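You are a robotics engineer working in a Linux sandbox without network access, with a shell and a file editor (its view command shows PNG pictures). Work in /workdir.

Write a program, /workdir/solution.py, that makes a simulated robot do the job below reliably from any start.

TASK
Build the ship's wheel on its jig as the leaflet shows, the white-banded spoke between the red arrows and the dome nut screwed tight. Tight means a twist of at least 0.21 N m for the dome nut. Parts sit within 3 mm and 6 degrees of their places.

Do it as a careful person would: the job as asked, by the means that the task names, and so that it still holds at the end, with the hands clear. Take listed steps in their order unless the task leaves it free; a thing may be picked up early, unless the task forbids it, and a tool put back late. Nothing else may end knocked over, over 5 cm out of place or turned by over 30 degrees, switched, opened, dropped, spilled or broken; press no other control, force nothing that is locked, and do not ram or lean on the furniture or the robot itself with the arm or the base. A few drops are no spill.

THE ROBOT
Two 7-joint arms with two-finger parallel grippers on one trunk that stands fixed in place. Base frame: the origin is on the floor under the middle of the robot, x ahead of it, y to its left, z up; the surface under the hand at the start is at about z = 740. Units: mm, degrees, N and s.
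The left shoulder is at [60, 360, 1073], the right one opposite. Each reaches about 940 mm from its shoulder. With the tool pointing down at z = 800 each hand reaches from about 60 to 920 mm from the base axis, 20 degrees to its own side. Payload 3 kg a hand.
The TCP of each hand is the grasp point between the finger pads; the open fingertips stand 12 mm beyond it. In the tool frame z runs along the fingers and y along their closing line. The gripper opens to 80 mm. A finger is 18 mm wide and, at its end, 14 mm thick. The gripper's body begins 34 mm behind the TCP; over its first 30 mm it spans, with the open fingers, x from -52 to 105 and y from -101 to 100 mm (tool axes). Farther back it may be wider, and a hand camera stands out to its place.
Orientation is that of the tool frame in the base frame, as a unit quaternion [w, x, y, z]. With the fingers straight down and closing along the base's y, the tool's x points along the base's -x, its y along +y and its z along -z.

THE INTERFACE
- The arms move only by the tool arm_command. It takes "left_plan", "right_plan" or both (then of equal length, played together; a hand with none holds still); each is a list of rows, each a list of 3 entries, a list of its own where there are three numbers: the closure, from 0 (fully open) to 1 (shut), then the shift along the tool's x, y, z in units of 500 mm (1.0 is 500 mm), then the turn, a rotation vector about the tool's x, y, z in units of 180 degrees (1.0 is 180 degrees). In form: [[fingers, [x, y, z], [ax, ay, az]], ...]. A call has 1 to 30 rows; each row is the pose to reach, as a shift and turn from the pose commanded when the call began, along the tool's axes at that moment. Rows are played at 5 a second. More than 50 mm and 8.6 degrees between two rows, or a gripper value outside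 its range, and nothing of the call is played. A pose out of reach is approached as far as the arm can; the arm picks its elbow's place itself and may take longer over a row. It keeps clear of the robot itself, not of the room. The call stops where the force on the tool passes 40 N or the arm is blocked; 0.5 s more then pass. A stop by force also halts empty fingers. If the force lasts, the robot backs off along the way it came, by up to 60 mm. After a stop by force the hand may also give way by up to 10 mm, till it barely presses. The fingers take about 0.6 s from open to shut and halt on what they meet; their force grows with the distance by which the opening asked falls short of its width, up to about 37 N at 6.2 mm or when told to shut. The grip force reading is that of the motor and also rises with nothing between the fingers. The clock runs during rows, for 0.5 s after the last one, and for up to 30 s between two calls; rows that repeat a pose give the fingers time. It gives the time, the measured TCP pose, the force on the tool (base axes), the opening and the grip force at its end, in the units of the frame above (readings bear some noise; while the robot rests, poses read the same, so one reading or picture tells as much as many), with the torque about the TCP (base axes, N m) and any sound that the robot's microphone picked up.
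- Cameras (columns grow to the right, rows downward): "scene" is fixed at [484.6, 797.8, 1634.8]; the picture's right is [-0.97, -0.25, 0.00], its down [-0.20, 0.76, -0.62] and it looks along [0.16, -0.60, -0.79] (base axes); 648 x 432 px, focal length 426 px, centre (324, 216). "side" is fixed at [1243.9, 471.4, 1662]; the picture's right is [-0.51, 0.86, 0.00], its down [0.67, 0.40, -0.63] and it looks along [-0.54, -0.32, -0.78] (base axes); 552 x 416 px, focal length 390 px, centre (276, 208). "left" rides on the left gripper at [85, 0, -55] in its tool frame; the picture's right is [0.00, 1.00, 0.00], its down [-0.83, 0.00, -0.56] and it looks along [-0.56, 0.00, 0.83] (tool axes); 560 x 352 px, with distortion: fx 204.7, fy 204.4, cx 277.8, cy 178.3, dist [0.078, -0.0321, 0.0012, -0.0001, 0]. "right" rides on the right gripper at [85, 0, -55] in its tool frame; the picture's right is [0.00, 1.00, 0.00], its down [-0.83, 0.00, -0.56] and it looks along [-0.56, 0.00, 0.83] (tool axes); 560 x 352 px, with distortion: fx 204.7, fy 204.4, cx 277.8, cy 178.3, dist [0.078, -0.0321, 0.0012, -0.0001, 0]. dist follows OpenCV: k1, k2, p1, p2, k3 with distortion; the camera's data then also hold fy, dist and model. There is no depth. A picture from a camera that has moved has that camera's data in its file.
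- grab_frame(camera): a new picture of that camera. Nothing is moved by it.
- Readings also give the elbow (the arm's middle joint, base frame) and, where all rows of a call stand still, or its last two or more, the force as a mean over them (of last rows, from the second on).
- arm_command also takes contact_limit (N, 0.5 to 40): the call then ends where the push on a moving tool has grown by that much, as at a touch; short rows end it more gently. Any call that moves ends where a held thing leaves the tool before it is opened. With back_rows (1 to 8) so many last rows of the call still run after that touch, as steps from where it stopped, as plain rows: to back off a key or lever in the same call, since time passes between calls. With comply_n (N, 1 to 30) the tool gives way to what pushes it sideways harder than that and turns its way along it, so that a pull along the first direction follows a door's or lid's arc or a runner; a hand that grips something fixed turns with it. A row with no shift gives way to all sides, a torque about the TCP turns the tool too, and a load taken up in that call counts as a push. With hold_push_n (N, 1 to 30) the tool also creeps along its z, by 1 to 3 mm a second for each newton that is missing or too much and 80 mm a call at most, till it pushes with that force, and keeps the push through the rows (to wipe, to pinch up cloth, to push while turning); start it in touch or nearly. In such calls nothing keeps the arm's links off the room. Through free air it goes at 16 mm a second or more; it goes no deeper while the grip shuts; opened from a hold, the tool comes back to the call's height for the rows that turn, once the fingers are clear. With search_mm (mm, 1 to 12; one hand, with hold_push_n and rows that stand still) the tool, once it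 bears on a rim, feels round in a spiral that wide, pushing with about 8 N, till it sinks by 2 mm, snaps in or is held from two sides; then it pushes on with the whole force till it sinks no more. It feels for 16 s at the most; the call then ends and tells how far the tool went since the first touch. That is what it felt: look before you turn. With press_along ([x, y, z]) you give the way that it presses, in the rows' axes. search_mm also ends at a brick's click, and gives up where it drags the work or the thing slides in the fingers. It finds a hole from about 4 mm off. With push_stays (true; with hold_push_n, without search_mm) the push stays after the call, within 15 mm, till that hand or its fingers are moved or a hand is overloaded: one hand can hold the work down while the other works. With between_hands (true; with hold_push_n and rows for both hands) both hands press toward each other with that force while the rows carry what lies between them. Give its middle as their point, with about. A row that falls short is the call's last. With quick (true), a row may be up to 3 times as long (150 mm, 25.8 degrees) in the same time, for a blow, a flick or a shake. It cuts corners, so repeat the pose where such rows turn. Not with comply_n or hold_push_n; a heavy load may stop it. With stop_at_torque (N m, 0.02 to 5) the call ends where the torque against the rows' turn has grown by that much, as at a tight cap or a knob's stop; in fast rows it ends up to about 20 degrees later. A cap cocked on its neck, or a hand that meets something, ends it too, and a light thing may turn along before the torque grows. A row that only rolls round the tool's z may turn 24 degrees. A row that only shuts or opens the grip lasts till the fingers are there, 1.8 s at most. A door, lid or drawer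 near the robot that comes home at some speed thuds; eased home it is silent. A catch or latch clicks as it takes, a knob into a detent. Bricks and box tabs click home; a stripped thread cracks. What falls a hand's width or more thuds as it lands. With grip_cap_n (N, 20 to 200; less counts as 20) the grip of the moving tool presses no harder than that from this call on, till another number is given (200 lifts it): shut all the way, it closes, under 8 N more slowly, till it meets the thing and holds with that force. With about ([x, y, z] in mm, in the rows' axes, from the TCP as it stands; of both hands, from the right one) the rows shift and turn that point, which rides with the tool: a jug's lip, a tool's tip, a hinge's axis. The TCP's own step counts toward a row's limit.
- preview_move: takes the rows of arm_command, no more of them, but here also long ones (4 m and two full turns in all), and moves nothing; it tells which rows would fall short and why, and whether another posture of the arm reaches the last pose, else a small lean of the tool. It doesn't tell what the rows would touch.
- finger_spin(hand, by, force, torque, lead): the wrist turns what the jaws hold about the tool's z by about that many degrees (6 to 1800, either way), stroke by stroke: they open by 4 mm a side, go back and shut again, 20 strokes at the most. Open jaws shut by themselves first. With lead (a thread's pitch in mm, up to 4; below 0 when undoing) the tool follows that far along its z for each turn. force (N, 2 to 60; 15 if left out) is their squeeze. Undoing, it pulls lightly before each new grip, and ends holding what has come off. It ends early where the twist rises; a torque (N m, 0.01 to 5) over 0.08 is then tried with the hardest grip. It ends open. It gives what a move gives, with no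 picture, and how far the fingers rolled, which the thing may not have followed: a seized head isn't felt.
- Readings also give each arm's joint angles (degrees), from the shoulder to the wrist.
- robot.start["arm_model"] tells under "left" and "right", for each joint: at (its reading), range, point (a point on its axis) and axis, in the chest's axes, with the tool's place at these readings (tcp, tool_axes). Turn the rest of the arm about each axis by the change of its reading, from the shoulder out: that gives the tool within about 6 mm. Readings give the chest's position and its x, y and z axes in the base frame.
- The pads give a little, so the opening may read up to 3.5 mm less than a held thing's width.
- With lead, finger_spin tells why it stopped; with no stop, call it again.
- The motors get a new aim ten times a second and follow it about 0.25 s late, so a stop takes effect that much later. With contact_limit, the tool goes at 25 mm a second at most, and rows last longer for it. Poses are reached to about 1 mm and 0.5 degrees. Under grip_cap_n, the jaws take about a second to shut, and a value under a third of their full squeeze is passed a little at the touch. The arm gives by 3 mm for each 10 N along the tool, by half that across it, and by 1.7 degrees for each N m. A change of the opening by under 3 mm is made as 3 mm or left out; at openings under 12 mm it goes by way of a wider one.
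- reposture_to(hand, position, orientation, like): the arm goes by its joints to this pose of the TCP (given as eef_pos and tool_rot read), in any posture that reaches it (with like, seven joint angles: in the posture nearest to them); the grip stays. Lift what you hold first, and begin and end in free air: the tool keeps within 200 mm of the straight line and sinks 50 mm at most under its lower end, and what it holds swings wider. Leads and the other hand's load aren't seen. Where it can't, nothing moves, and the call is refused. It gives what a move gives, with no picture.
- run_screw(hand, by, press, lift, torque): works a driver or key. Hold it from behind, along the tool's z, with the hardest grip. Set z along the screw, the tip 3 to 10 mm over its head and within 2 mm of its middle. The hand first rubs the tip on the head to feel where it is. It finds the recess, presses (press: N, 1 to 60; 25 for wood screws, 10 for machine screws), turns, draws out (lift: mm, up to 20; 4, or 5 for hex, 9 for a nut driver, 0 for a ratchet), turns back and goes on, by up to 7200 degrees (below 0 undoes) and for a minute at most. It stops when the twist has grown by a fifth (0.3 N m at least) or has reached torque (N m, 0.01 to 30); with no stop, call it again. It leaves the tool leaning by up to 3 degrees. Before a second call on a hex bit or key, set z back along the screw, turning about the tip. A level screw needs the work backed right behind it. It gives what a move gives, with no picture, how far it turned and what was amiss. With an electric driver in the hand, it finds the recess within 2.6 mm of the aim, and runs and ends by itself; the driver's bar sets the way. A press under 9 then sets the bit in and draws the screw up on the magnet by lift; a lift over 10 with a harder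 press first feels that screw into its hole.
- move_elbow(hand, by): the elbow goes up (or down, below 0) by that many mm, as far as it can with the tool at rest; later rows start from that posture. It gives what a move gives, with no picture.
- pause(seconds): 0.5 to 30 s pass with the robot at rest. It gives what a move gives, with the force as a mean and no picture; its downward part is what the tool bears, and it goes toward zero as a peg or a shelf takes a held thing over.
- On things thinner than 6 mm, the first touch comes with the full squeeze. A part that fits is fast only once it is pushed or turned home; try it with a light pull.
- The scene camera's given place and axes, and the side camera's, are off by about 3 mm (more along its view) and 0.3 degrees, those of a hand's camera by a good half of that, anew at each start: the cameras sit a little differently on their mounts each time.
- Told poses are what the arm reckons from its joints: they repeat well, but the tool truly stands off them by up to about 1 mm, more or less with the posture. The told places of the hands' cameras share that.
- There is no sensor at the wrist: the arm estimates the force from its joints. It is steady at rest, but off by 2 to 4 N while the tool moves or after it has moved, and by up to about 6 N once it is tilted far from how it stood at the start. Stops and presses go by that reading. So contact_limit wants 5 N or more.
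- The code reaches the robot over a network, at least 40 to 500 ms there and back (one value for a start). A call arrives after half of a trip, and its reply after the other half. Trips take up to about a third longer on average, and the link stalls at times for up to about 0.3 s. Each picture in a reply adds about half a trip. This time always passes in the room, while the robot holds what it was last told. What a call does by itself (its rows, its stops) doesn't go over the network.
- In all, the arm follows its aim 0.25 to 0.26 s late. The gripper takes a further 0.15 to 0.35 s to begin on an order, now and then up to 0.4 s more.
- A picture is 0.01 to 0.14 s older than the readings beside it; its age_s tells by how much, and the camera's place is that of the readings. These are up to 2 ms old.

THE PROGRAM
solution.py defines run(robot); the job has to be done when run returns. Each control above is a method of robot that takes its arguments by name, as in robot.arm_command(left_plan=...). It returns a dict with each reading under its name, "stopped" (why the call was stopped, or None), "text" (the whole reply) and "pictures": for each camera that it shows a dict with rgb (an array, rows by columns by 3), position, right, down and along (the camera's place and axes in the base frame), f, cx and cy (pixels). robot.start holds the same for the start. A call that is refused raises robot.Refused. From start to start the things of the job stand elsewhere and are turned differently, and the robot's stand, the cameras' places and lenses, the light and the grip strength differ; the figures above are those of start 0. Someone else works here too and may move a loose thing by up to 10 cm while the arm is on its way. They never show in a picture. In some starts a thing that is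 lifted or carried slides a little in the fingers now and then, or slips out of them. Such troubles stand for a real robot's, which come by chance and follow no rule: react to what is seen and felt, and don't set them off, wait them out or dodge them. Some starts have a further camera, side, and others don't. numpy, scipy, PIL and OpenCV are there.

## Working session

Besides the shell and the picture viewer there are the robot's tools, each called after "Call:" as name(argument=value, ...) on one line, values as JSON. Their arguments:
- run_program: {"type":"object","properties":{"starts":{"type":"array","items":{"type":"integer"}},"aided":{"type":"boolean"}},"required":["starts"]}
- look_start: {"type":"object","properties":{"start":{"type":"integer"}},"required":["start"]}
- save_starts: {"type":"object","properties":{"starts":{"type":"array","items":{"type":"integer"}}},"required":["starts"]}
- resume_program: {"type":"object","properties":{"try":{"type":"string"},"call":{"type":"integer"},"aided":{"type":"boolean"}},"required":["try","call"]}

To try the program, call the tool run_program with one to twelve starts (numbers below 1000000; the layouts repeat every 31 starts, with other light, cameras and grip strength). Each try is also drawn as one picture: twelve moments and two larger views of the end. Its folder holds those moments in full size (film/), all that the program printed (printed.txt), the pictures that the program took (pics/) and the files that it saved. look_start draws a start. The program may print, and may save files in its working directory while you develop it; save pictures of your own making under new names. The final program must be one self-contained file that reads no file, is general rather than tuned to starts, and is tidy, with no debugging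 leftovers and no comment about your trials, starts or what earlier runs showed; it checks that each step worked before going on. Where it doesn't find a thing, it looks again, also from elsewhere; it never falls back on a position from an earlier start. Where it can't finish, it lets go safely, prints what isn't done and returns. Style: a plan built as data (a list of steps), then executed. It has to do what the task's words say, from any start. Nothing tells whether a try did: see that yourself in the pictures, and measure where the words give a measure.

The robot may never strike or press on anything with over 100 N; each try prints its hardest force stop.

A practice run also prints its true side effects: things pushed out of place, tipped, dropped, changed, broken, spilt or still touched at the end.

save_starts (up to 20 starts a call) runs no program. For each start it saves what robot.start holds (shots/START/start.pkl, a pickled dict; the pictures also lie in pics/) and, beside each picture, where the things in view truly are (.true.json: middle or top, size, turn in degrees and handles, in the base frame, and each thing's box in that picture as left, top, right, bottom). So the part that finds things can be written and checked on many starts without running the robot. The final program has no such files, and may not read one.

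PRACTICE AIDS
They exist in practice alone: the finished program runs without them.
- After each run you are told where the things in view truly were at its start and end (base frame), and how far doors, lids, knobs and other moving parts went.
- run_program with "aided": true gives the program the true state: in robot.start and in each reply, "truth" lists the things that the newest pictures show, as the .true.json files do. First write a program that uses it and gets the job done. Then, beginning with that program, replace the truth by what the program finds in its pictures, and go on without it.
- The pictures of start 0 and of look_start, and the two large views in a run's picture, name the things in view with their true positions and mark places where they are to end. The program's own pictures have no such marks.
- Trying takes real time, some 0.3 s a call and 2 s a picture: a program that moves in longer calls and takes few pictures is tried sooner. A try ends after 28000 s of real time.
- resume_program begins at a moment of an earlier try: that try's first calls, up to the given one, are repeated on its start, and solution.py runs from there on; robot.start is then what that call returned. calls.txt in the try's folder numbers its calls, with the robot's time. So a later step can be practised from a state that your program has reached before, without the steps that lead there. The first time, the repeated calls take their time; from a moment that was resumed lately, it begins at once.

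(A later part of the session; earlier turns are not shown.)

Call:
run_program(starts=[163,164,165,166,167,168,170,171,173,174,177,183])

```text
start 163: the program ran to its end; ended at 924 s after 444 calls; force stops 0; side effects: none; picture: runs/041_start163/film.png
truly, at the start (base frame, mm): wheel hub middle [729.0, -98.0, 758.0], turned 33.0 degrees; wheel spoke middle [631.0, 463.0, 751.0], turned 87.0 degrees; rim segment middle [388.0, -159.0, 750.0], turned 3.0 degrees; wheel spoke middle [491.0, 367.0, 751.0], turned -88.0 degrees; rim segment middle [407.0, -361.0, 750.0], turned -1.0 degrees; king spoke middle [539.0, 414.0, 751.0], turned 90.0 degrees; rim segment middle [463.0, -169.0, 750.0], turned 176.0 degrees; wheel spoke middle [743.0, 397.0, 751.0], turned 95.0 degrees; rim segment middle [473.0, -302.0, 750.0], turned 6.0 degrees; wheel spoke middle [383.0, 313.0, 751.0], turned 81.0 degrees; rim segment middle [529.0, -173.0, 750.0], turned 15.0 degrees; wheel spoke middle [584.0, 386.0, 751.0], turned -90.0 degrees; rim segment middle [505.0, -410.0, 750.0], turned 31.0 degrees; wheel spoke middle [681.0, 385.0, 751.0], turned -88.0 degrees; rim segment middle [624.0, -176.0, 750.0], turned 158.0 degrees; wheel spoke middle [448.0, 414.0, 751.0], turned 90.0 degrees
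truly, at the end (base frame, mm): wheel hub middle [585.0, 70.0, 770.0], turned 90.0 degrees; wheel spoke middle [658.0, 143.0, 763.0], turned 45.0 degrees; rim segment middle [692.0, 115.0, 762.0], turned 23.0 degrees; wheel spoke middle [586.0, -34.0, 763.0], turned -90.0 degrees; rim segment middle [630.0, 177.0, 762.0], turned 68.0 degrees; king spoke middle [689.0, 70.0, 763.0], turned 0.0 degrees; rim segment middle [477.0, 24.0, 762.0], turned -156.0 degrees; wheel spoke middle [512.0, 144.0, 763.0], turned 135.0 degrees; rim segment middle [694.0, 24.0, 762.0], turned -23.0 degrees; wheel spoke middle [585.0, 173.0, 763.0], turned 90.0 degrees; rim segment middle [630.0, -39.0, 762.0], turned -68.0 degrees; wheel spoke middle [481.0, 70.0, 763.0], turned 180.0 degrees; rim segment middle [476.0, 115.0, 762.0], turned 158.0 degrees; wheel spoke middle [512.0, -4.0, 763.0], turned -135.0 degrees; rim segment middle [541.0, 178.0, 762.0], turned 112.0 degrees; wheel spoke middle [658.0, -4.0, 763.0], turned -45.0 degrees

start 164: the program ran to its end; ended at 1093 s after 463 calls; force stops 0; side effects: none; picture: runs/041_start164/film.png
truly, at the start (base frame, mm): wheel hub middle [676.0, -97.0, 758.0], turned 0.0 degrees; wheel spoke middle [626.0, 447.0, 751.0], turned 90.0 degrees; rim segment middle [382.0, -57.0, 750.0], turned -64.0 degrees; wheel spoke middle [493.0, 436.0, 751.0], turned -90.0 degrees; rim segment middle [398.0, -323.0, 750.0], turned 36.0 degrees; king spoke middle [534.0, 491.0, 751.0], turned 88.0 degrees; rim segment middle [450.0, -154.0, 750.0], turned 38.0 degrees; wheel spoke middle [800.0, 408.0, 751.0], turned 97.0 degrees; rim segment middle [471.0, -273.0, 750.0], turned 0.0 degrees; wheel spoke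 middle [386.0, 467.0, 751.0], turned -88.0 degrees; rim segment middle [521.0, -133.0, 750.0], turned 1.0 degrees; wheel spoke middle [579.0, 458.0, 751.0], turned -92.0 degrees; rim segment middle [501.0, -372.0, 750.0], turned -72.0 degrees; wheel spoke middle [677.0, 427.0, 751.0], turned -85.0 degrees; rim segment middle [588.0, -164.0, 750.0], turned -15.0 degrees; wheel spoke middle [432.0, 462.0, 751.0], turned 92.0 degrees
truly, at the end (base frame, mm): wheel hub middle [585.0, 120.0, 770.0], turned 0.0 degrees; wheel spoke middle [658.0, 194.0, 763.0], turned 45.0 degrees; rim segment middle [477.0, 165.0, 762.0], turned 158.0 degrees; wheel spoke middle [512.0, 47.0, 763.0], turned -135.0 degrees; rim segment middle [477.0, 75.0, 762.0], turned -158.0 degrees; king spoke middle [688.0, 120.0, 763.0], turned 0.0 degrees; rim segment middle [540.0, 228.0, 762.0], turned 113.0 degrees; wheel spoke middle [585.0, 224.0, 763.0], turned 90.0 degrees; rim segment middle [693.0, 74.0, 762.0], turned -23.0 degrees; wheel spoke middle [512.0, 194.0, 763.0], turned 135.0 degrees; rim segment middle [629.0, 229.0, 762.0], turned 68.0 degrees; wheel spoke middle [482.0, 119.0, 763.0], turned 180.0 degrees; rim segment middle [630.0, 11.0, 762.0], turned -68.0 degrees; wheel spoke middle [586.0, 16.0, 763.0], turned -90.0 degrees; rim segment middle [693.0, 166.0, 762.0], turned 22.0 degrees; wheel spoke middle [658.0, 46.0, 763.0], turned -45.0 degrees
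seat the segment at 247.5 degrees: the segment does not go in

start 165: the program ran to its end; ended at 917 s after 437 calls; force stops 0; side effects: none; picture: runs/041_start165/film.png
truly, at the start (base frame, mm): wheel hub middle [667.0, -136.0, 758.0], turned -90.0 degrees; wheel spoke middle [629.0, 473.0, 751.0], turned 94.0 degrees; rim segment middle [404.0, -122.0, 750.0], turned 7.0 degrees; wheel spoke middle [491.0, 403.0, 751.0], turned -87.0 degrees; rim segment middle [399.0, -274.0, 750.0], turned -2.0 degrees; king spoke middle [537.0, 441.0, 751.0], turned 87.0 degrees; rim segment middle [475.0, -122.0, 750.0], turned 11.0 degrees; wheel spoke middle [718.0, 357.0, 751.0], turned 87.0 degrees; rim segment middle [580.0, -386.0, 750.0], turned -167.0 degrees; wheel spoke middle [400.0, 400.0, 751.0], turned -83.0 degrees; rim segment middle [542.0, -154.0, 750.0], turned -3.0 degrees; wheel spoke middle [584.0, 436.0, 751.0], turned -90.0 degrees; rim segment middle [631.0, -273.0, 750.0], turned -36.0 degrees; wheel spoke middle [675.0, 436.0, 751.0], turned -90.0 degrees; rim segment middle [592.0, -135.0, 750.0], turned 3.0 degrees; wheel spoke middle [448.0, 464.0, 751.0], turned 90.0 degrees
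truly, at the end (base frame, mm): wheel hub middle [585.0, 120.0, 770.0], turned -90.0 degrees; wheel spoke middle [585.0, 223.0, 763.0], turned 90.0 degrees; rim segment middle [476.0, 164.0, 762.0], turned 158.0 degrees; wheel spoke middle [511.0, 47.0, 763.0], turned -135.0 degrees; rim segment middle [630.0, 12.0, 762.0], turned -68.0 degrees; king spoke middle [688.0, 120.0, 763.0], turned -1.0 degrees; rim segment middle [629.0, 229.0, 762.0], turned 67.0 degrees; wheel spoke middle [658.0, 46.0, 763.0], turned -45.0 degrees; rim segment middle [476.0, 75.0, 762.0], turned -157.0 degrees; wheel spoke middle [585.0, 17.0, 763.0], turned -90.0 degrees; rim segment middle [692.0, 165.0, 762.0], turned 22.0 degrees; wheel spoke middle [481.0, 120.0, 763.0], turned -180.0 degrees; rim segment middle [692.0, 75.0, 762.0], turned -22.0 degrees; wheel spoke middle [511.0, 193.0, 763.0], turned 135.0 degrees; rim segment middle [539.0, 228.0, 762.0], turned 113.0 degrees; wheel spoke middle [658.0, 193.0, 763.0], turned 45.0 degrees

start 166: the program ran to its end; ended at 1069 s after 430 calls; force stops 0; side effects: none; picture: runs/041_start166/film.png
truly, at the start (base frame, mm): wheel hub middle [813.0, -140.0, 758.0], turned 42.0 degrees; wheel spoke middle [731.0, 404.0, 751.0], turned 92.0 degrees; rim segment middle [498.0, -24.0, 750.0], turned 20.0 degrees; wheel spoke middle [593.0, 436.0, 751.0], turned -90.0 degrees; rim segment middle [506.0, -318.0, 750.0], turned -176.0 degrees; king spoke middle [638.0, 408.0, 751.0], turned 95.0 degrees; rim segment middle [539.0, -135.0, 750.0], turned -2.0 degrees; wheel spoke middle [884.0, 490.0, 751.0], turned 89.0 degrees; rim segment middle [572.0, -250.0, 750.0], turned 8.0 degrees; wheel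 spoke middle [488.0, 468.0, 751.0], turned -91.0 degrees; rim segment middle [601.0, -135.0, 750.0], turned -8.0 degrees; wheel spoke middle [684.0, 436.0, 751.0], turned -90.0 degrees; rim segment middle [627.0, -266.0, 750.0], turned -1.0 degrees; wheel spoke middle [812.0, 469.0, 751.0], turned -109.0 degrees; rim segment middle [715.0, -124.0, 750.0], turned -8.0 degrees; wheel spoke middle [535.0, 466.0, 751.0], turned 91.0 degrees
truly, at the end (base frame, mm): wheel hub middle [685.0, 120.0, 770.0], turned 90.0 degrees; wheel spoke middle [684.0, 223.0, 763.0], turned 90.0 degrees; rim segment middle [729.0, 228.0, 762.0], turned 68.0 degrees; wheel spoke middle [758.0, 47.0, 763.0], turned -45.0 degrees; rim segment middle [577.0, 75.0, 762.0], turned -157.0 degrees; king spoke middle [788.0, 121.0, 763.0], turned 0.0 degrees; rim segment middle [792.0, 165.0, 762.0], turned 22.0 degrees; wheel spoke middle [612.0, 193.0, 763.0], turned 135.0 degrees; rim segment middle [577.0, 164.0, 762.0], turned 157.0 degrees; wheel spoke middle [611.0, 47.0, 763.0], turned -135.0 degrees; rim segment middle [794.0, 76.0, 762.0], turned -22.0 degrees; wheel spoke middle [684.0, 16.0, 763.0], turned -90.0 degrees; rim segment middle [640.0, 228.0, 762.0], turned 113.0 degrees; wheel spoke middle [581.0, 120.0, 763.0], turned -180.0 degrees; rim segment middle [729.0, 11.0, 762.0], turned -67.0 degrees; wheel spoke middle [758.0, 193.0, 763.0], turned 45.0 degrees
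seat the segment at 67.5 degrees: the segment is no longer where it was

start 167: the program ran to its end; ended at 1034 s after 471 calls; force stops 0; side effects: none; picture: runs/041_start167/film.png
truly, at the start (base frame, mm): wheel hub middle [704.0, -162.0, 758.0], turned -164.0 degrees; wheel spoke middle [677.0, 484.0, 751.0], turned 94.0 degrees; rim segment middle [426.0, -238.0, 750.0], turned 52.0 degrees; wheel spoke middle [547.0, 468.0, 751.0], turned -90.0 degrees; rim segment middle [603.0, -288.0, 750.0], turned 156.0 degrees; king spoke middle [590.0, 482.0, 751.0], turned 93.0 degrees; rim segment middle [519.0, -121.0, 750.0], turned 2.0 degrees; wheel spoke middle [801.0, 446.0, 751.0], turned 110.0 degrees; rim segment middle [538.0, -252.0, 750.0], turned -4.0 degrees; wheel spoke middle [440.0, 422.0, 751.0], turned -97.0 degrees; rim segment middle [600.0, -147.0, 750.0], turned 14.0 degrees; wheel spoke middle [634.0, 436.0, 751.0], turned -90.0 degrees; rim segment middle [508.0, -348.0, 750.0], turned -48.0 degrees; wheel spoke middle [725.0, 435.0, 751.0], turned -93.0 degrees; rim segment middle [826.0, -115.0, 750.0], turned 30.0 degrees; wheel spoke middle [503.0, 469.0, 751.0], turned 91.0 degrees
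truly, at the end (base frame, mm): wheel hub middle [635.0, 120.0, 770.0], turned -180.0 degrees; wheel spoke middle [634.0, 224.0, 763.0], turned 90.0 degrees; rim segment middle [743.0, 75.0, 762.0], turned -22.0 degrees; wheel spoke middle [708.0, 47.0, 763.0], turned -45.0 degrees; rim segment middle [527.0, 164.0, 762.0], turned 158.0 degrees; king spoke middle [738.0, 120.0, 763.0], turned 0.0 degrees; rim segment middle [743.0, 166.0, 762.0], turned 23.0 degrees; wheel spoke middle [562.0, 193.0, 763.0], turned 135.0 degrees; rim segment middle [590.0, 12.0, 762.0], turned -113.0 degrees; wheel spoke middle [532.0, 120.0, 763.0], turned -180.0 degrees; rim segment middle [679.0, 229.0, 762.0], turned 68.0 degrees; wheel spoke middle [635.0, 16.0, 763.0], turned -90.0 degrees; rim segment middle [680.0, 11.0, 762.0], turned -68.0 degrees; wheel spoke middle [562.0, 47.0, 763.0], turned -135.0 degrees; rim segment middle [590.0, 228.0, 762.0], turned 112.0 degrees; wheel spoke middle [708.0, 194.0, 763.0], turned 45.0 degrees
seat the spoke at 90 degrees: the spoke slipped out of the fingers
seat the cap: the cap slipped out of the fingers

start 168: the program ran to its end; ended at 933 s after 419 calls; force stops 0; side effects: none; picture: runs/041_start168/film.png
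truly, at the start (base frame, mm): wheel hub middle [631.0, -90.0, 758.0], turned -5.0 degrees; wheel spoke middle [529.0, 488.0, 751.0], turned 91.0 degrees; rim segment middle [320.0, -152.0, 750.0], turned 4.0 degrees; wheel spoke middle [387.0, 411.0, 751.0], turned -89.0 degrees; rim segment middle [414.0, -392.0, 750.0], turned 139.0 degrees; king spoke middle [436.0, 508.0, 751.0], turned 93.0 degrees; rim segment middle [384.0, -123.0, 750.0], turned -13.0 degrees; wheel spoke middle [641.0, 353.0, 751.0], turned 88.0 degrees; rim segment middle [538.0, -299.0, 750.0], turned -27.0 degrees; wheel spoke middle [284.0, 482.0, 751.0], turned -91.0 degrees; rim segment middle [574.0, -191.0, 750.0], turned 103.0 degrees; wheel spoke middle [487.0, 461.0, 751.0], turned -91.0 degrees; rim segment middle [413.0, -246.0, 750.0], turned -5.0 degrees; wheel spoke middle [589.0, 367.0, 751.0], turned -86.0 degrees; rim segment middle [482.0, -109.0, 750.0], turned -1.0 degrees; wheel spoke middle [336.0, 505.0, 751.0], turned 82.0 degrees
truly, at the end (base frame, mm): wheel hub middle [485.0, 120.0, 770.0], turned 0.0 degrees; wheel spoke middle [558.0, 193.0, 763.0], turned 45.0 degrees; rim segment middle [440.0, 228.0, 762.0], turned 113.0 degrees; wheel spoke middle [382.0, 119.0, 763.0], turned -180.0 degrees; rim segment middle [378.0, 75.0, 762.0], turned -157.0 degrees; king spoke middle [588.0, 120.0, 763.0], turned 0.0 degrees; rim segment middle [529.0, 229.0, 762.0], turned 67.0 degrees; wheel spoke middle [484.0, 224.0, 763.0], turned 90.0 degrees; rim segment middle [593.0, 74.0, 762.0], turned -23.0 degrees; wheel spoke middle [412.0, 193.0, 763.0], turned 135.0 degrees; rim segment middle [378.0, 164.0, 762.0], turned 158.0 degrees; wheel spoke middle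 [413.0, 47.0, 763.0], turned -135.0 degrees; rim segment middle [530.0, 12.0, 762.0], turned -68.0 degrees; wheel spoke middle [485.0, 16.0, 763.0], turned -90.0 degrees; rim segment middle [593.0, 164.0, 762.0], turned 22.0 degrees; wheel spoke middle [558.0, 47.0, 763.0], turned -45.0 degrees

start 170: the program ran to its end; ended at 1114 s after 433 calls; force stops 0; side effects: none; picture: runs/041_start170/film.png
truly, at the start (base frame, mm): wheel hub middle [796.0, -208.0, 758.0], turned -104.0 degrees; wheel spoke middle [780.0, 364.0, 751.0], turned 90.0 degrees; rim segment middle [553.0, -166.0, 750.0], turned 2.0 degrees; wheel spoke middle [643.0, 357.0, 751.0], turned -89.0 degrees; rim segment middle [608.0, -348.0, 750.0], turned -39.0 degrees; king spoke middle [685.0, 346.0, 751.0], turned 89.0 degrees; rim segment middle [624.0, -224.0, 750.0], turned -3.0 degrees; wheel spoke middle [897.0, 320.0, 751.0], turned 104.0 degrees; rim segment middle [588.0, -451.0, 750.0], turned 63.0 degrees; wheel spoke middle [545.0, 347.0, 751.0], turned -86.0 degrees; rim segment middle [706.0, -246.0, 750.0], turned 9.0 degrees; wheel spoke middle [729.0, 310.0, 751.0], turned -93.0 degrees; rim segment middle [731.0, -444.0, 750.0], turned 105.0 degrees; wheel spoke middle [824.0, 293.0, 751.0], turned 91.0 degrees; rim segment middle [918.0, -301.0, 750.0], turned -91.0 degrees; wheel spoke middle [597.0, 352.0, 751.0], turned 91.0 degrees
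truly, at the end (base frame, mm): wheel hub middle [735.0, 20.0, 770.0], turned -90.0 degrees; wheel spoke middle [809.0, 93.0, 763.0], turned 45.0 degrees; rim segment middle [780.0, 128.0, 762.0], turned 69.0 degrees; wheel spoke middle [631.0, 19.0, 763.0], turned 180.0 degrees; rim segment middle [780.0, -88.0, 762.0], turned -67.0 degrees; king spoke middle [839.0, 20.0, 763.0], turned 0.0 degrees; rim segment middle [843.0, 65.0, 762.0], turned 23.0 degrees; wheel spoke middle [808.0, -53.0, 763.0], turned -45.0 degrees; rim segment middle [626.0, 64.0, 762.0], turned 158.0 degrees; wheel spoke middle [735.0, -84.0, 763.0], turned -90.0 degrees; rim segment middle [690.0, -88.0, 762.0], turned -112.0 degrees; wheel spoke middle [661.0, -53.0, 763.0], turned -135.0 degrees; rim segment middle [626.0, -26.0, 762.0], turned -157.0 degrees; wheel spoke middle [662.0, 93.0, 763.0], turned 135.0 degrees; rim segment middle [843.0, -25.0, 762.0], turned -23.0 degrees; wheel spoke middle [735.0, 123.0, 763.0], turned 90.0 degrees
seat the segment at 292.5 degrees: the fingers did not get hold of the segment

start 171: the program ran to its end; ended at 1141 s after 523 calls; force stops 0; side effects: none; picture: runs/041_start171/film.png
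truly, at the start (base frame, mm): wheel hub middle [857.0, -29.0, 758.0], turned 0.0 degrees; wheel spoke middle [730.0, 471.0, 751.0], turned 95.0 degrees; rim segment middle [513.0, -147.0, 750.0], turned 1.0 degrees; wheel spoke middle [593.0, 435.0, 751.0], turned -90.0 degrees; rim segment middle [483.0, -266.0, 750.0], turned -2.0 degrees; king spoke middle [631.0, 484.0, 751.0], turned 90.0 degrees; rim segment middle [571.0, -131.0, 750.0], turned 15.0 degrees; wheel spoke middle [853.0, 381.0, 751.0], turned 95.0 degrees; rim segment middle [557.0, -252.0, 750.0], turned -22.0 degrees; wheel spoke middle [488.0, 417.0, 751.0], turned -88.0 degrees; rim segment middle [646.0, -108.0, 750.0], turned 9.0 degrees; wheel spoke middle [681.0, 428.0, 751.0], turned -91.0 degrees; rim segment middle [640.0, -260.0, 750.0], turned 3.0 degrees; wheel spoke middle [798.0, 460.0, 751.0], turned -89.0 degrees; rim segment middle [766.0, -388.0, 750.0], turned 124.0 degrees; wheel spoke middle [544.0, 439.0, 751.0], turned 96.0 degrees
truly, at the end (base frame, mm): wheel hub middle [685.0, 120.0, 770.0], turned -1.0 degrees; wheel spoke middle [758.0, 193.0, 763.0], turned 45.0 degrees; rim segment middle [793.0, 75.0, 762.0], turned -23.0 degrees; wheel spoke middle [612.0, 47.0, 763.0], turned -135.0 degrees; rim segment middle [640.0, 228.0, 762.0], turned 112.0 degrees; king spoke middle [788.0, 120.0, 763.0], turned 0.0 degrees; rim segment middle [729.0, 229.0, 762.0], turned 68.0 degrees; wheel spoke middle [612.0, 193.0, 763.0], turned 135.0 degrees; rim segment middle [640.0, 12.0, 762.0], turned -113.0 degrees; wheel spoke middle [684.0, 16.0, 763.0], turned -90.0 degrees; rim segment middle [793.0, 165.0, 762.0], turned 23.0 degrees; wheel spoke middle [581.0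, 120.0, 763.0], turned -180.0 degrees; rim segment middle [729.0, 11.0, 762.0], turned -68.0 degrees; wheel spoke middle [758.0, 46.0, 763.0], turned -45.0 degrees; rim segment middle [577.0, 75.0, 762.0], turned -158.0 degrees; wheel spoke middle [685.0, 223.0, 763.0], turned 90.0 degrees
seat the spoke at 45 degrees: the spoke slipped out of the fingers
seat the segment at 112.5 degrees: the segment slipped out of the fingers
seat the segment at 112.5 degrees: the fingers did not get hold of the segment
seat the segment at 112.5 degrees: the segment slipped out of the fingers
seat the segment at 67.5 degrees: the segment is no longer where it was

start 173: the program ran to its end; ended at 1062 s after 463 calls; force stops 0; side effects: none; picture: runs/041_start173/film.png
truly, at the start (base frame, mm): wheel hub middle [839.0, -88.0, 758.0], turned -162.0 degrees; wheel spoke middle [732.0, 474.0, 751.0], turned 90.0 degrees; rim segment middle [492.0, -123.0, 750.0], turned 3.0 degrees; wheel spoke middle [591.0, 449.0, 751.0], turned -90.0 degrees; rim segment middle [502.0, -311.0, 750.0], turned 15.0 degrees; king spoke middle [638.0, 468.0, 751.0], turned 92.0 degrees; rim segment middle [550.0, -120.0, 750.0], turned -5.0 degrees; wheel spoke middle [879.0, 375.0, 751.0], turned 85.0 degrees; rim segment middle [573.0, -293.0, 750.0], turned 4.0 degrees; wheel spoke middle [495.0, 426.0, 751.0], turned -89.0 degrees; rim segment middle [878.0, -286.0, 750.0], turned 172.0 degrees; wheel spoke middle [690.0, 432.0, 751.0], turned -91.0 degrees; rim segment middle [629.0, -225.0, 750.0], turned -12.0 degrees; wheel spoke middle [803.0, 352.0, 751.0], turned -84.0 degrees; rim segment middle [696.0, -101.0, 750.0], turned 54.0 degrees; wheel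 spoke middle [541.0, 428.0, 751.0], turned 94.0 degrees
truly, at the end (base frame, mm): wheel hub middle [685.0, 120.0, 770.0], turned -180.0 degrees; wheel spoke middle [758.0, 194.0, 763.0], turned 45.0 degrees; rim segment middle [729.0, 229.0, 762.0], turned 68.0 degrees; wheel spoke middle [582.0, 120.0, 763.0], turned -180.0 degrees; rim segment middle [577.0, 164.0, 762.0], turned 158.0 degrees; king spoke middle [788.0, 120.0, 763.0], turned 0.0 degrees; rim segment middle [793.0, 166.0, 762.0], turned 22.0 degrees; wheel spoke middle [612.0, 193.0, 763.0], turned 135.0 degrees; rim segment middle [577.0, 75.0, 762.0], turned -158.0 degrees; wheel spoke middle [684.0, 16.0, 763.0], turned -90.0 degrees; rim segment middle [792.0, 74.0, 762.0], turned -23.0 degrees; wheel spoke middle [612.0, 48.0, 763.0], turned -135.0 degrees; rim segment middle [729.0, 11.0, 762.0], turned -68.0 degrees; wheel spoke middle [758.0, 46.0, 763.0], turned -45.0 degrees; rim segment middle [640.0, 228.0, 762.0], turned 112.0 degrees; wheel spoke middle [685.0, 224.0, 763.0], turned 90.0 degrees

start 174: the program ran to its end; ended at 869 s after 420 calls; force stops 0; side effects: none; picture: runs/041_start174/film.png
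truly, at the start (base frame, mm): wheel hub middle [610.0, -167.0, 758.0], turned -14.0 degrees; wheel spoke middle [531.0, 342.0, 751.0], turned 93.0 degrees; rim segment middle [316.0, -227.0, 750.0], turned 4.0 degrees; wheel spoke middle [396.0, 331.0, 751.0], turned -93.0 degrees; rim segment middle [350.0, -347.0, 750.0], turned -134.0 degrees; king spoke middle [439.0, 364.0, 751.0], turned 90.0 degrees; rim segment middle [371.0, -249.0, 750.0], turned -6.0 degrees; wheel spoke middle [616.0, 319.0, 751.0], turned 91.0 degrees; rim segment middle [432.0, -498.0, 750.0], turned 31.0 degrees; wheel spoke middle [302.0, 282.0, 751.0], turned -85.0 degrees; rim segment middle [432.0, -214.0, 750.0], turned -11.0 degrees; wheel spoke middle [481.0, 350.0, 751.0], turned -88.0 degrees; rim segment middle [441.0, -336.0, 750.0], turned 3.0 degrees; wheel spoke middle [576.0, 346.0, 751.0], turned -90.0 degrees; rim segment middle [507.0, -217.0, 750.0], turned 21.0 degrees; wheel spoke middle [348.0, 364.0, 751.0], turned 90.0 degrees
truly, at the end (base frame, mm): wheel hub middle [485.0, 20.0, 770.0], turned 0.0 degrees; wheel spoke middle [485.0, 124.0, 763.0], turned 90.0 degrees; rim segment middle [530.0, -89.0, 762.0], turned -68.0 degrees; wheel spoke middle [412.0, 93.0, 763.0], turned 135.0 degrees; rim segment middle [440.0, -88.0, 762.0], turned -112.0 degrees; king spoke middle [589.0, 19.0, 763.0], turned 0.0 degrees; rim segment middle [593.0, 64.0, 762.0], turned 23.0 degrees; wheel spoke middle [558.0, -54.0, 763.0], turned -45.0 degrees; rim segment middle [377.0, 64.0, 762.0], turned 158.0 degrees; wheel spoke middle [485.0, -84.0, 763.0], turned -90.0 degrees; rim segment middle [593.0, -25.0, 762.0], turned -23.0 degrees; wheel spoke middle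 [382.0, 19.0, 763.0], turned -180.0 degrees; rim segment middle [377.0, -25.0, 762.0], turned -157.0 degrees; wheel spoke middle [412.0, -53.0, 763.0], turned -135.0 degrees; rim segment middle [531.0, 128.0, 762.0], turned 67.0 degrees; wheel spoke middle [559.0, 93.0, 763.0], turned 45.0 degrees

start 177: the program ran to its end; ended at 1260 s after 566 calls; force stops 0; side effects: none; picture: runs/041_start177/film.png
truly, at the start (base frame, mm): wheel hub middle [912.0, -220.0, 758.0], turned -104.0 degrees; wheel spoke middle [781.0, 373.0, 751.0], turned 86.0 degrees; rim segment middle [590.0, -402.0, 750.0], turned -102.0 degrees; wheel spoke middle [638.0, 346.0, 751.0], turned -88.0 degrees; rim segment middle [779.0, -144.0, 750.0], turned -177.0 degrees; king spoke middle [687.0, 369.0, 751.0], turned 87.0 degrees; rim segment middle [514.0, -319.0, 750.0], turned 13.0 degrees; wheel spoke middle [881.0, 341.0, 751.0], turned 90.0 degrees; rim segment middle [584.0, -289.0, 750.0], turned 1.0 degrees; wheel spoke middle [550.0, 368.0, 751.0], turned -86.0 degrees; rim segment middle [586.0, -176.0, 750.0], turned -163.0 degrees; wheel spoke middle [735.0, 398.0, 751.0], turned -90.0 degrees; rim segment middle [685.0, -359.0, 750.0], turned 10.0 degrees; wheel spoke middle [836.0, 359.0, 751.0], turned -91.0 degrees; rim segment middle [673.0, -165.0, 750.0], turned -49.0 degrees; wheel spoke middle [598.0, 414.0, 751.0], turned 90.0 degrees
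truly, at the end (base frame, mm): wheel hub middle [735.0, 70.0, 770.0], turned -90.0 degrees; wheel spoke middle [736.0, 173.0, 763.0], turned 90.0 degrees; rim segment middle [690.0, -38.0, 762.0], turned -113.0 degrees; wheel spoke middle [662.0, -3.0, 763.0], turned -135.0 degrees; rim segment middle [627.0, 24.0, 762.0], turned -157.0 degrees; king spoke middle [839.0, 70.0, 763.0], turned 0.0 degrees; rim segment middle [843.0, 115.0, 762.0], turned 23.0 degrees; wheel spoke middle [808.0, -3.0, 763.0], turned -45.0 degrees; rim segment middle [690.0, 178.0, 762.0], turned 112.0 degrees; wheel spoke middle [735.0, -34.0, 763.0], turned -90.0 degrees; rim segment middle [780.0, 177.0, 762.0], turned 68.0 degrees; wheel spoke middle [631.0, 70.0, 763.0], turned -180.0 degrees; rim segment middle [626.0, 114.0, 762.0], turned 158.0 degrees; wheel spoke middle [809.0, 143.0, 763.0], turned 45.0 degrees; rim segment middle [780.0, -38.0, 762.0], turned -67.0 degrees; wheel spoke middle [662.0, 143.0, 763.0], turned 135.0 degrees
seat the white-banded spoke at 0 degrees: the white-banded spoke slipped out of the fingers
seat the spoke at 90 degrees: the spoke slipped out of the fingers
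seat the spoke at 135 degrees: the spoke slipped out of the fingers

start 183: the program ran to its end; ended at 910 s after 399 calls; force stops 0; side effects: none; picture: runs/041_start183/film.png
truly, at the start (base frame, mm): wheel hub middle [688.0, -155.0, 758.0], turned -90.0 degrees; wheel spoke middle [530.0, 464.0, 751.0], turned 90.0 degrees; rim segment middle [326.0, -130.0, 750.0], turned -31.0 degrees; wheel spoke middle [397.0, 450.0, 751.0], turned -91.0 degrees; rim segment middle [506.0, -386.0, 750.0], turned 138.0 degrees; king spoke middle [440.0, 453.0, 751.0], turned 90.0 degrees; rim segment middle [407.0, -375.0, 750.0], turned -123.0 degrees; wheel spoke middle [655.0, 503.0, 751.0], turned 86.0 degrees; rim segment middle [349.0, -289.0, 750.0], turned -80.0 degrees; wheel spoke middle [305.0, 453.0, 751.0], turned -86.0 degrees; rim segment middle [395.0, -133.0, 750.0], turned -4.0 degrees; wheel spoke middle [481.0, 451.0, 751.0], turned -92.0 degrees; rim segment middle [433.0, -271.0, 750.0], turned 7.0 degrees; wheel spoke middle [596.0, 481.0, 751.0], turned -97.0 degrees; rim segment middle [584.0, -138.0, 750.0], turned -13.0 degrees; wheel spoke middle [348.0, 464.0, 751.0], turned 90.0 degrees
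truly, at the end (base frame, mm): wheel hub middle [485.0, 120.0, 770.0], turned -90.0 degrees; wheel spoke middle [484.0, 224.0, 763.0], turned 90.0 degrees; rim segment middle [440.0, 228.0, 762.0], turned 113.0 degrees; wheel spoke middle [382.0, 120.0, 763.0], turned 180.0 degrees; rim segment middle [376.0, 75.0, 762.0], turned -158.0 degrees; king spoke middle [588.0, 120.0, 763.0], turned 0.0 degrees; rim segment middle [439.0, 12.0, 762.0], turned -112.0 degrees; wheel spoke middle [559.0, 193.0, 763.0], turned 45.0 degrees; rim segment middle [529.0, 12.0, 762.0], turned -68.0 degrees; wheel spoke middle [412.0, 193.0, 763.0], turned 135.0 degrees; rim segment middle [377.0, 165.0, 762.0], turned 157.0 degrees; wheel spoke middle [411.0, 47.0, 763.0], turned -135.0 degrees; rim segment middle [593.0, 75.0, 762.0], turned -22.0 degrees; wheel spoke middle [485.0, 17.0, 763.0], turned -90.0 degrees; rim segment middle [530.0, 229.0, 762.0], turned 68.0 degrees; wheel spoke middle [558.0, 46.0, 763.0], turned -45.0 degrees
```

```bash
cd /workdir && ./R 041; echo; grep -n "STEP seat the segment at 247.5" -A200 runs/041_start164/log.txt | grep -v "cmd\|swing\|look\|sight" | cut -c1-200 | awk '/STEP seat the segment at 337/{exit}{print}' | head -90
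```

```text
== 041_start163 |g112.5 B B B B B B |nut relayl16 + ?dom(418,-78,740 t0 0.85) slid F0.4 |check END []
== 041_start164 |hub F4.1 B |g247.5 B B B B B B B B B B !segment does not go in + ?seg(481,-80,750 t0 0.86) |check END []
== 041_start165 |s0 B B |s315 relayl32 + ?spo(639,378,751 t0 0.89) |g157.5 B B B |check END []
== 041_start166 |s135 relayl49 + ?spo(760,460,751 t0 0.91) |g67.5 !segment is no longer where it was + ?seg(519,-83,750 t0 0.90) |nut F0.4 |check END []
== 041_start167 |s90 !SLIP + drop(r182,z37) ?spo(756,315,751 t90 0.87) |s45 relayl165 + ?spo(620,439,750 t88 0.89) |s135 relayl56 + ?spo(640,478,751 t0 0.90) |cap !SLIP + drop(r369,z19) ?cap(881,-215,740 t0 0.86) |nut F0.6 |check END []
== 041_start168 |s270 relayr2 + ?seg(520,-139,750 t0 0.91) |check END []
== 041_start170 |s315 relayl74 + ?spo(760,336,751 t0 0.81) |g292.5 !fingers did not get hold of the segment + ?seg(679,-378,750 t0 0.92) |nut F0.5 |check END []
== 041_start171 |s45 !SLIP + drop(r299,z29) ?spo(703,460,754 t43 0.85) relayl26 + ?spo(703,458,751 t0 0.87) |s225 relayl4 + ?dom(519,-40,740 t0 0.83) |g112.5 !SLIP + drop(r76,z43) ?seg(604,86,764 t89 0.89) relayl113 !fingers did not get hold of the segment + ?seg(604,86,764 t89 0.91) relayl115 !SLIP + drop(r156,z45) ?seg(525,186,758 t13 0.94) |g67.5 !segment is no longer where it was + ?seg(578,-128,750 t0 0.87) MOVED segment ?seg(549,-78,750 t0 0.92) |check END []
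== 041_start173 |hub F0.8 |s45 relayl2 + ?spo(641,419,751 t0 0.81) |s135 relayl32 + ?spo(761,418,751 t0 0.82) |s225 B slid |g112.5 B |g337.5 relayr51 + ?seg(579,-119,750 t0 0.88) |nut F0.6 |check END []
== 041_start174 |g112.5 B B B B |g292.5 slid B |g67.5 B |nut F0.8 |check END []
== 041_start177 |s0 !SLIP + drop(r270,z31) ?whi(697,377,751 t0 0.87) relayl34 + ?whi(560,220,751 t0 0.85) B |s90 !SLIP + drop(r299,z31) ?spo(609,404,751 t0 0.91) |s45 B slid |s135 !SLIP + drop(r234,z30) ?spo(607,280,751 t0 0.91) |s225 relayr4 + ?dom(580,-99,740 t0 0.86) |s315 relayl62 + ?spo(760,359,751 t0 0.93) |g22.5 relayr45 + ?seg(541,-199,750 t0 0.90) |g67.5 B B |g337.5 relayr63 + ?seg(759,-299,750 t0 0.94) |nut F0.5 |check END []
== 041_start183 |nut F0.7 |check END []

576:STEP seat the segment at 247.5 degrees
577- way right 2 final [ 758.66 -194.59] lean 0 [  82.   43. -150.] [ 113.   29. -120.]
583- inspect [ 0.88  0.28 -1.72  0.    0.    0.05] 0.88
584- way right 3 final [ 758.67 -195.51] lean 0 [  82.   43. -150.] [ 113.   29. -120.]
588- down None [ 0.08  0.18  0.4  -0.13 -0.1   0.25] [-0.1, 0.7, 1.1] 32.6
590- gap 25.9 38.2
591- path 19 [786, 786, 786, 786, 786, 800, 800]
593- brought [  37.   34.    1.  114.   -1.   32. -119.] 25.9
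596-  held [ 0.17 -1.84 -0.03 -0.65  0.28 -0.06] 0.78 [0.78, 0.42, 0.53, 0.64, 0.6] 
597-   refresh spoke [-0.22  0.12 -0.09] 0.74
600-  lower STOP [-0.28  0.22 17.75  0.12 -0.06 -0.05] [-2.4, 1.0, 0.4]
601-  BLOCKED
605-  held [-0.2   0.15  0.25 -0.02 -0.17 -0.04] 0.78 [] 
606-   refresh spoke [ 0.33  1.21 -0.07] 0.7
609-  lower STOP [ 0.67  0.1  17.88  0.02 -0.12 -0.21] [-1.0, 2.1, 1.7]
610-  BLOCKED
614-  held [-0.03  0.06  0.16  0.22  0.51 -0.16] 0.77 [0.77, 0.44, 0.58, 0.66, 0.66] 
615-   refresh spoke [-0.05  0.    0.03] 0.71
618-  lower STOP [ 0.05 -0.64 18.46 -0.09 -0.04  0.12] [-0.9, 0.9, 1.4]
619-  BLOCKED
623-  held [ 0.2  -0.31 -0.37 -0.39 -0.04  0.09] 0.77 [0.77, 0.42, 0.59, 0.59, 0.66] 
624-   refresh spoke [ 0.16  0.09 -0.05] 0.72
627-  lower STOP [-0.09 -0.37 17.01  0.22  0.1   0.22] [-0.4, 1.2, 1.9]
628-  BLOCKED
632-  held [-0.12  0.5   0.3   0.56 -0.14 -0.11] 0.77 [0.77, 0.46, 0.58, 0.55, 0.73] 
633-   refresh spoke [0.22 0.   0.06] 0.68
636-  lower STOP [-0.01  0.03 18.99 -0.14 -0.02 -0.16] [0.6, 1.5, -0.3]
637-  BLOCKED
641-  held [ 0.28 -0.41 -0.33 -0.48 -0.    0.2 ] 0.75 [0.75, 0.46, 0.57, 0.55, 0.62] 
642-   refresh spoke [-0.1   0.   -0.07] 0.7
645-  lower STOP [-0.46 -0.17 17.39  0.05  0.13 -0.08] [0.0, 1.5, 1.1]
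646-  BLOCKED
650-  held [-0.2   0.27  0.43  0.37 -0.04 -0.2 ] 0.77 [0.77, 0.46, 0.53, 0.56, 0.62] 
651-   refresh spoke [-0.2  -0.18  0.04] 0.69
654-  lower STOP [ 0.09  0.28 19.82 -0.02  0.    0.01] [-1.4, 2.0, 0.8]
655-  BLOCKED
659-  held [ 0.18 -0.45 -0.69 -0.46  0.46  0.08] 0.79 [] 
660-   refresh spoke [-0.16  0.14 -0.01] 0.7
663-  lower STOP [ 0.35  0.34 17.15 -0.09  0.07 -0.04] [-0.3, 1.9, 1.7]
664-  BLOCKED
668-  held [-0.03  0.12  0.22  0.18 -0.16  0.04] 0.77 [0.77, 0.44, 0.59, 0.64, 0.65] 
669-   refresh spoke [ 0.11 -0.01  0.03] 0.68
672-  lower STOP [-0.28 -0.56 18.09  0.11 -0.11 -0.1 ] [0.3, 1.4, 1.1]
673-  BLOCKED
677-  held [-0.15  0.55  0.77  0.61  0.06 -0.17] 0.77 [0.77, 0.49, 0.57, 0.58, 0.64] 
678-   refresh spoke [-0.04 -0.    0.03] 0.7
681-  lower STOP [-0.11 -0.4  18.22  0.06 -0.04  0.14] [-0.6, 1.1, 1.6]
682-  BLOCKED
684-TROUBLE the segment does not go in
685:STEP seat the segment at 247.5 degrees
687- path 6 [800, 793]
689- brought [  32.   25.    2.  134.   -4.   21. -120.] 25.9
691-  lower  [ 0.03  0.09 -0.15  0.06 -0.04  0.  ] [0.5, 0.8, 0.1]
705-   lie 0 [ 481.67  -78.78  750.06   -5.61   -5.42 -114.6 ] 0.95124054
706-   lie 90 [ 481.3   -79.28  749.95   -2.4    -8.27 -113.79] 0.93996984
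707-   lie -90 [482.19 -79.72 750.87   3.71  -1.6   66.93] 0.9370126
708-   rough [([481.0, -80.0, 750.0, -1.0, -1.0, -113.0], 0.86), ([481.0, -80.0, 750.0, -1.0, -1.0, -113.0], 0.86), ([481.0, -80.0, 750.0, -1.0, -1.0, -113.0], 0.86)]
709- search segment [480.07 -80.06] [ 481.16  -80.21  750.     -0.     -0.   -113.35] 0.86
710-   recheck dome nut loose [ 0.41 -0.41  0.53  0.61  0.81  1.48] 0.79
711-   recheck segment loose [-0.01  0.   -0.38  0.08 -0.72  0.02] 0.86
712-   recheck spoke 270 [-0.54  0.89 -0.37  0.79 -0.19 -0.48] 0.79
713-   recheck spoke 225 [-0.98  0.4  -0.4  -0.22 -0.1   0.01] 0.81
714- way left 1 final [481.17 -80.2 ] lean 0 [112.  28.  23.] [116.  27.  14.]
719- inspect [ 0.33  0.49 -0.73  0.    0.   -0.04] 0.91
720- way left 1 final [481.49 -80.71] lean 0 [111.  28.  23.] [116.  27.  14.]
724- down None [ 0.29  0.21 -0.43  0.05  0.22  0.18] [-0.3, -0.9, 2.6] 32.9
726- gap 25.9 38.2
727- path 6 [786, 800]
729- brought [ 36.  32.   1. 117.  -0.  31.  14.] 25.9
732-  held [0.34 0.2  0.74 0.64 0.03 0.16] 0.9 [] 
733-   refresh spoke [-0.17 -0.26  0.29] 0.82
736-  lower  [-0.08 -0.23  0.06 -0.1  -0.14 -0.12] [1.0, -0.3, 2.0]
743- confirm [-0.8   0.53 -1.03  0.11 -0.61 -0.01] 0.94
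744-   refresh segment [-0.17 -0.66 -0.04] 0.92
745-   refresh spoke [-0.1  -0.65 -0.5 ] 0.9
746-   refresh spoke [-0.29 -0.14  0.1 ] 0.89
747- nominal [-0.98 -0.13 -0.05]
```

```bash
cd /workdir && python3 final.py && grep -nE "#" solution.py | grep -v "# ------" | cut -c1-170; echo; grep -nE "print\(|open\(|pickle|truth|log\(|keep\(|import " solution.py; echo; tail -12 solution.py; python3 -m pyflakes solution.py 2>&1 | head; md5sum solution.py
```

```text
unused def run
1941 lines
21:# Poses (4 x 4 matrices; mm and degrees)
91:# Shapes: each body is a loft, an array (ring, corner, xyz) of anticlockwise rings
185:# The parts of the kit and the robot's fingers
313:    pose: np.ndarray   # the fingers close along its y
315:    depths: tuple      # by which the fingertips may pass it
324:    stuff: str      # "wood" or "brass"
325:    rest: float     # height of its origin over what it lies on
326:    period: float   # it fits the same after this turn about its z; 0 if it fits at any turn
327:    width: float    # between the fingers, when it is taken to its seat
328:    ledge: float    # height, from its origin, of what then lies under the fingertips
329:    aims: list      # poses at which the fingers then take it, closing along y
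330:    stages: list    # heights over its seat: it is lined up at the first of a pair and lowered to the second
331:    nudges: tuple   # (x, y, turn) by which the aim is varied where it does not go in at once
333:    lies: list      # (pitch, roll) with which it may come to lie after a fall
334:    twins: list     # changes of its pose that its colour alone does not tell
411:# Pictures and the fitting of shapes to them
413:# A fit narrows its search for edges by these steps, in pixels
587:# Finding things by their colour and outline
916:# The arms
926:SWEEP = 140.0   # the room that the gripper's body needs round it as it swings
946:        self.room = abs(self.home[1, 3]) + GRIPPER_RADIUS   # how far out to its own side the arm may go
949:        self.table = None        # the table's tint in this hand's camera
951:        self.error = np.eye(4)   # from where the arm reckons its tool to be to where it was seen
952:        self.aim = self.told     # the pose last commanded, from which rows are counted
953:        self.part = None         # the part in the fingers
954:        self.held = None         # its pose in the tool's axes
955:        self.failures = []       # poses that the arm did not get to
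1113:# Choosing grips and ways
1116:TOPPLING = 60   # a segment on its side is set down at this tilt and then pushed over
1122:    pose: np.ndarray   # of the tool, in the part's axes
1150:        blind = kind in SPOKES and pose[0, 0] > 0   # the camera sees the tenon only from its own side
1269:    on_side = tilt_of(take.goal) > 45   # then it needs room to be turned flat, its top away from the shoulder
1317:            places[of_part, 2] = places[of_part, 2].min()   # its lowest point has to clear all that is under it
1334:# The plan
1338:    action: str          # "seat", "start", "tighten" or "check"
1340:    angle: float = 0.0   # of its seat, anticlockwise from the red arrows
1363:# What is known of the table
1367:THREAD_LEFT = 5.5   # by which the nut may stand over its seat once it is started
1369:# Views over the table, as (x, y, turn) from the middle of the jig
1373:# Where a lost part is looked for, from where it was last
1401:        self.area = None    # an outline that is known to lie on the table
1402:        self.loose = []     # parts that lie about, where their poses tell
1403:        self.lost = []      # parts that are no longer where their poses tell
1404:        self.seated = {}    # parts by the step that placed them
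1422:    # Looking
1492:        for arm in self.arms:   # a wall may stand just past the table's end
1563:    # Seats
1602:# Carrying out the plan
1610:# Ways in which a part may have slid in the fingers, in the tool's axes
1617:        self.passed = set()   # steps done that place no part
1691:    # Choosing
1733:    # Taking and laying down
1871:    # Seating

7:import math
8:from collections import Counter
9:from dataclasses import dataclass
10:from functools import lru_cache
11:from itertools import product
13:import cv2
14:import numpy as np
15:from scipy.ndimage import maximum_filter1d
16:from scipy.optimize import linear_sum_assignment
17:from scipy.spatial.transform import Rotation
448:        logs = np.log(self.smooth + 4)
658:def footprint(shape, pose, low, size):
692:        inner = footprint(shape, frame(yaw=yaw), np.full(2, -half * CELL), (2 * half + 1,) * 2)
771:    a, b = (footprint(part.shape, part.pose, first.pose[:2, 3] - 120, (120, 120)) for part in (first, second))
887:    outline = cv2.findContours(cv2.dilate(footprint(shape, lie, low, (140, 140)), disc(12)),
1637:                print(f"{step}: {trouble}")
1646:                print(f"clearing the hands: {trouble}")
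1941:        print(f"not done: {step}")

    def accept(self, step, part):
        part.pose = self.levelled_in(step, part.pose)
        self.loose.remove(part)
        self.seated[step] = part


def run(robot):
    job = Job(robot)
    job.build()
    job.finish()
    for step in job.undone():
        print(f"not done: {step}")
python3.13: No module named pyflakes
9b58cd88e057676b21717acef3b6e1e6  solution.py
```

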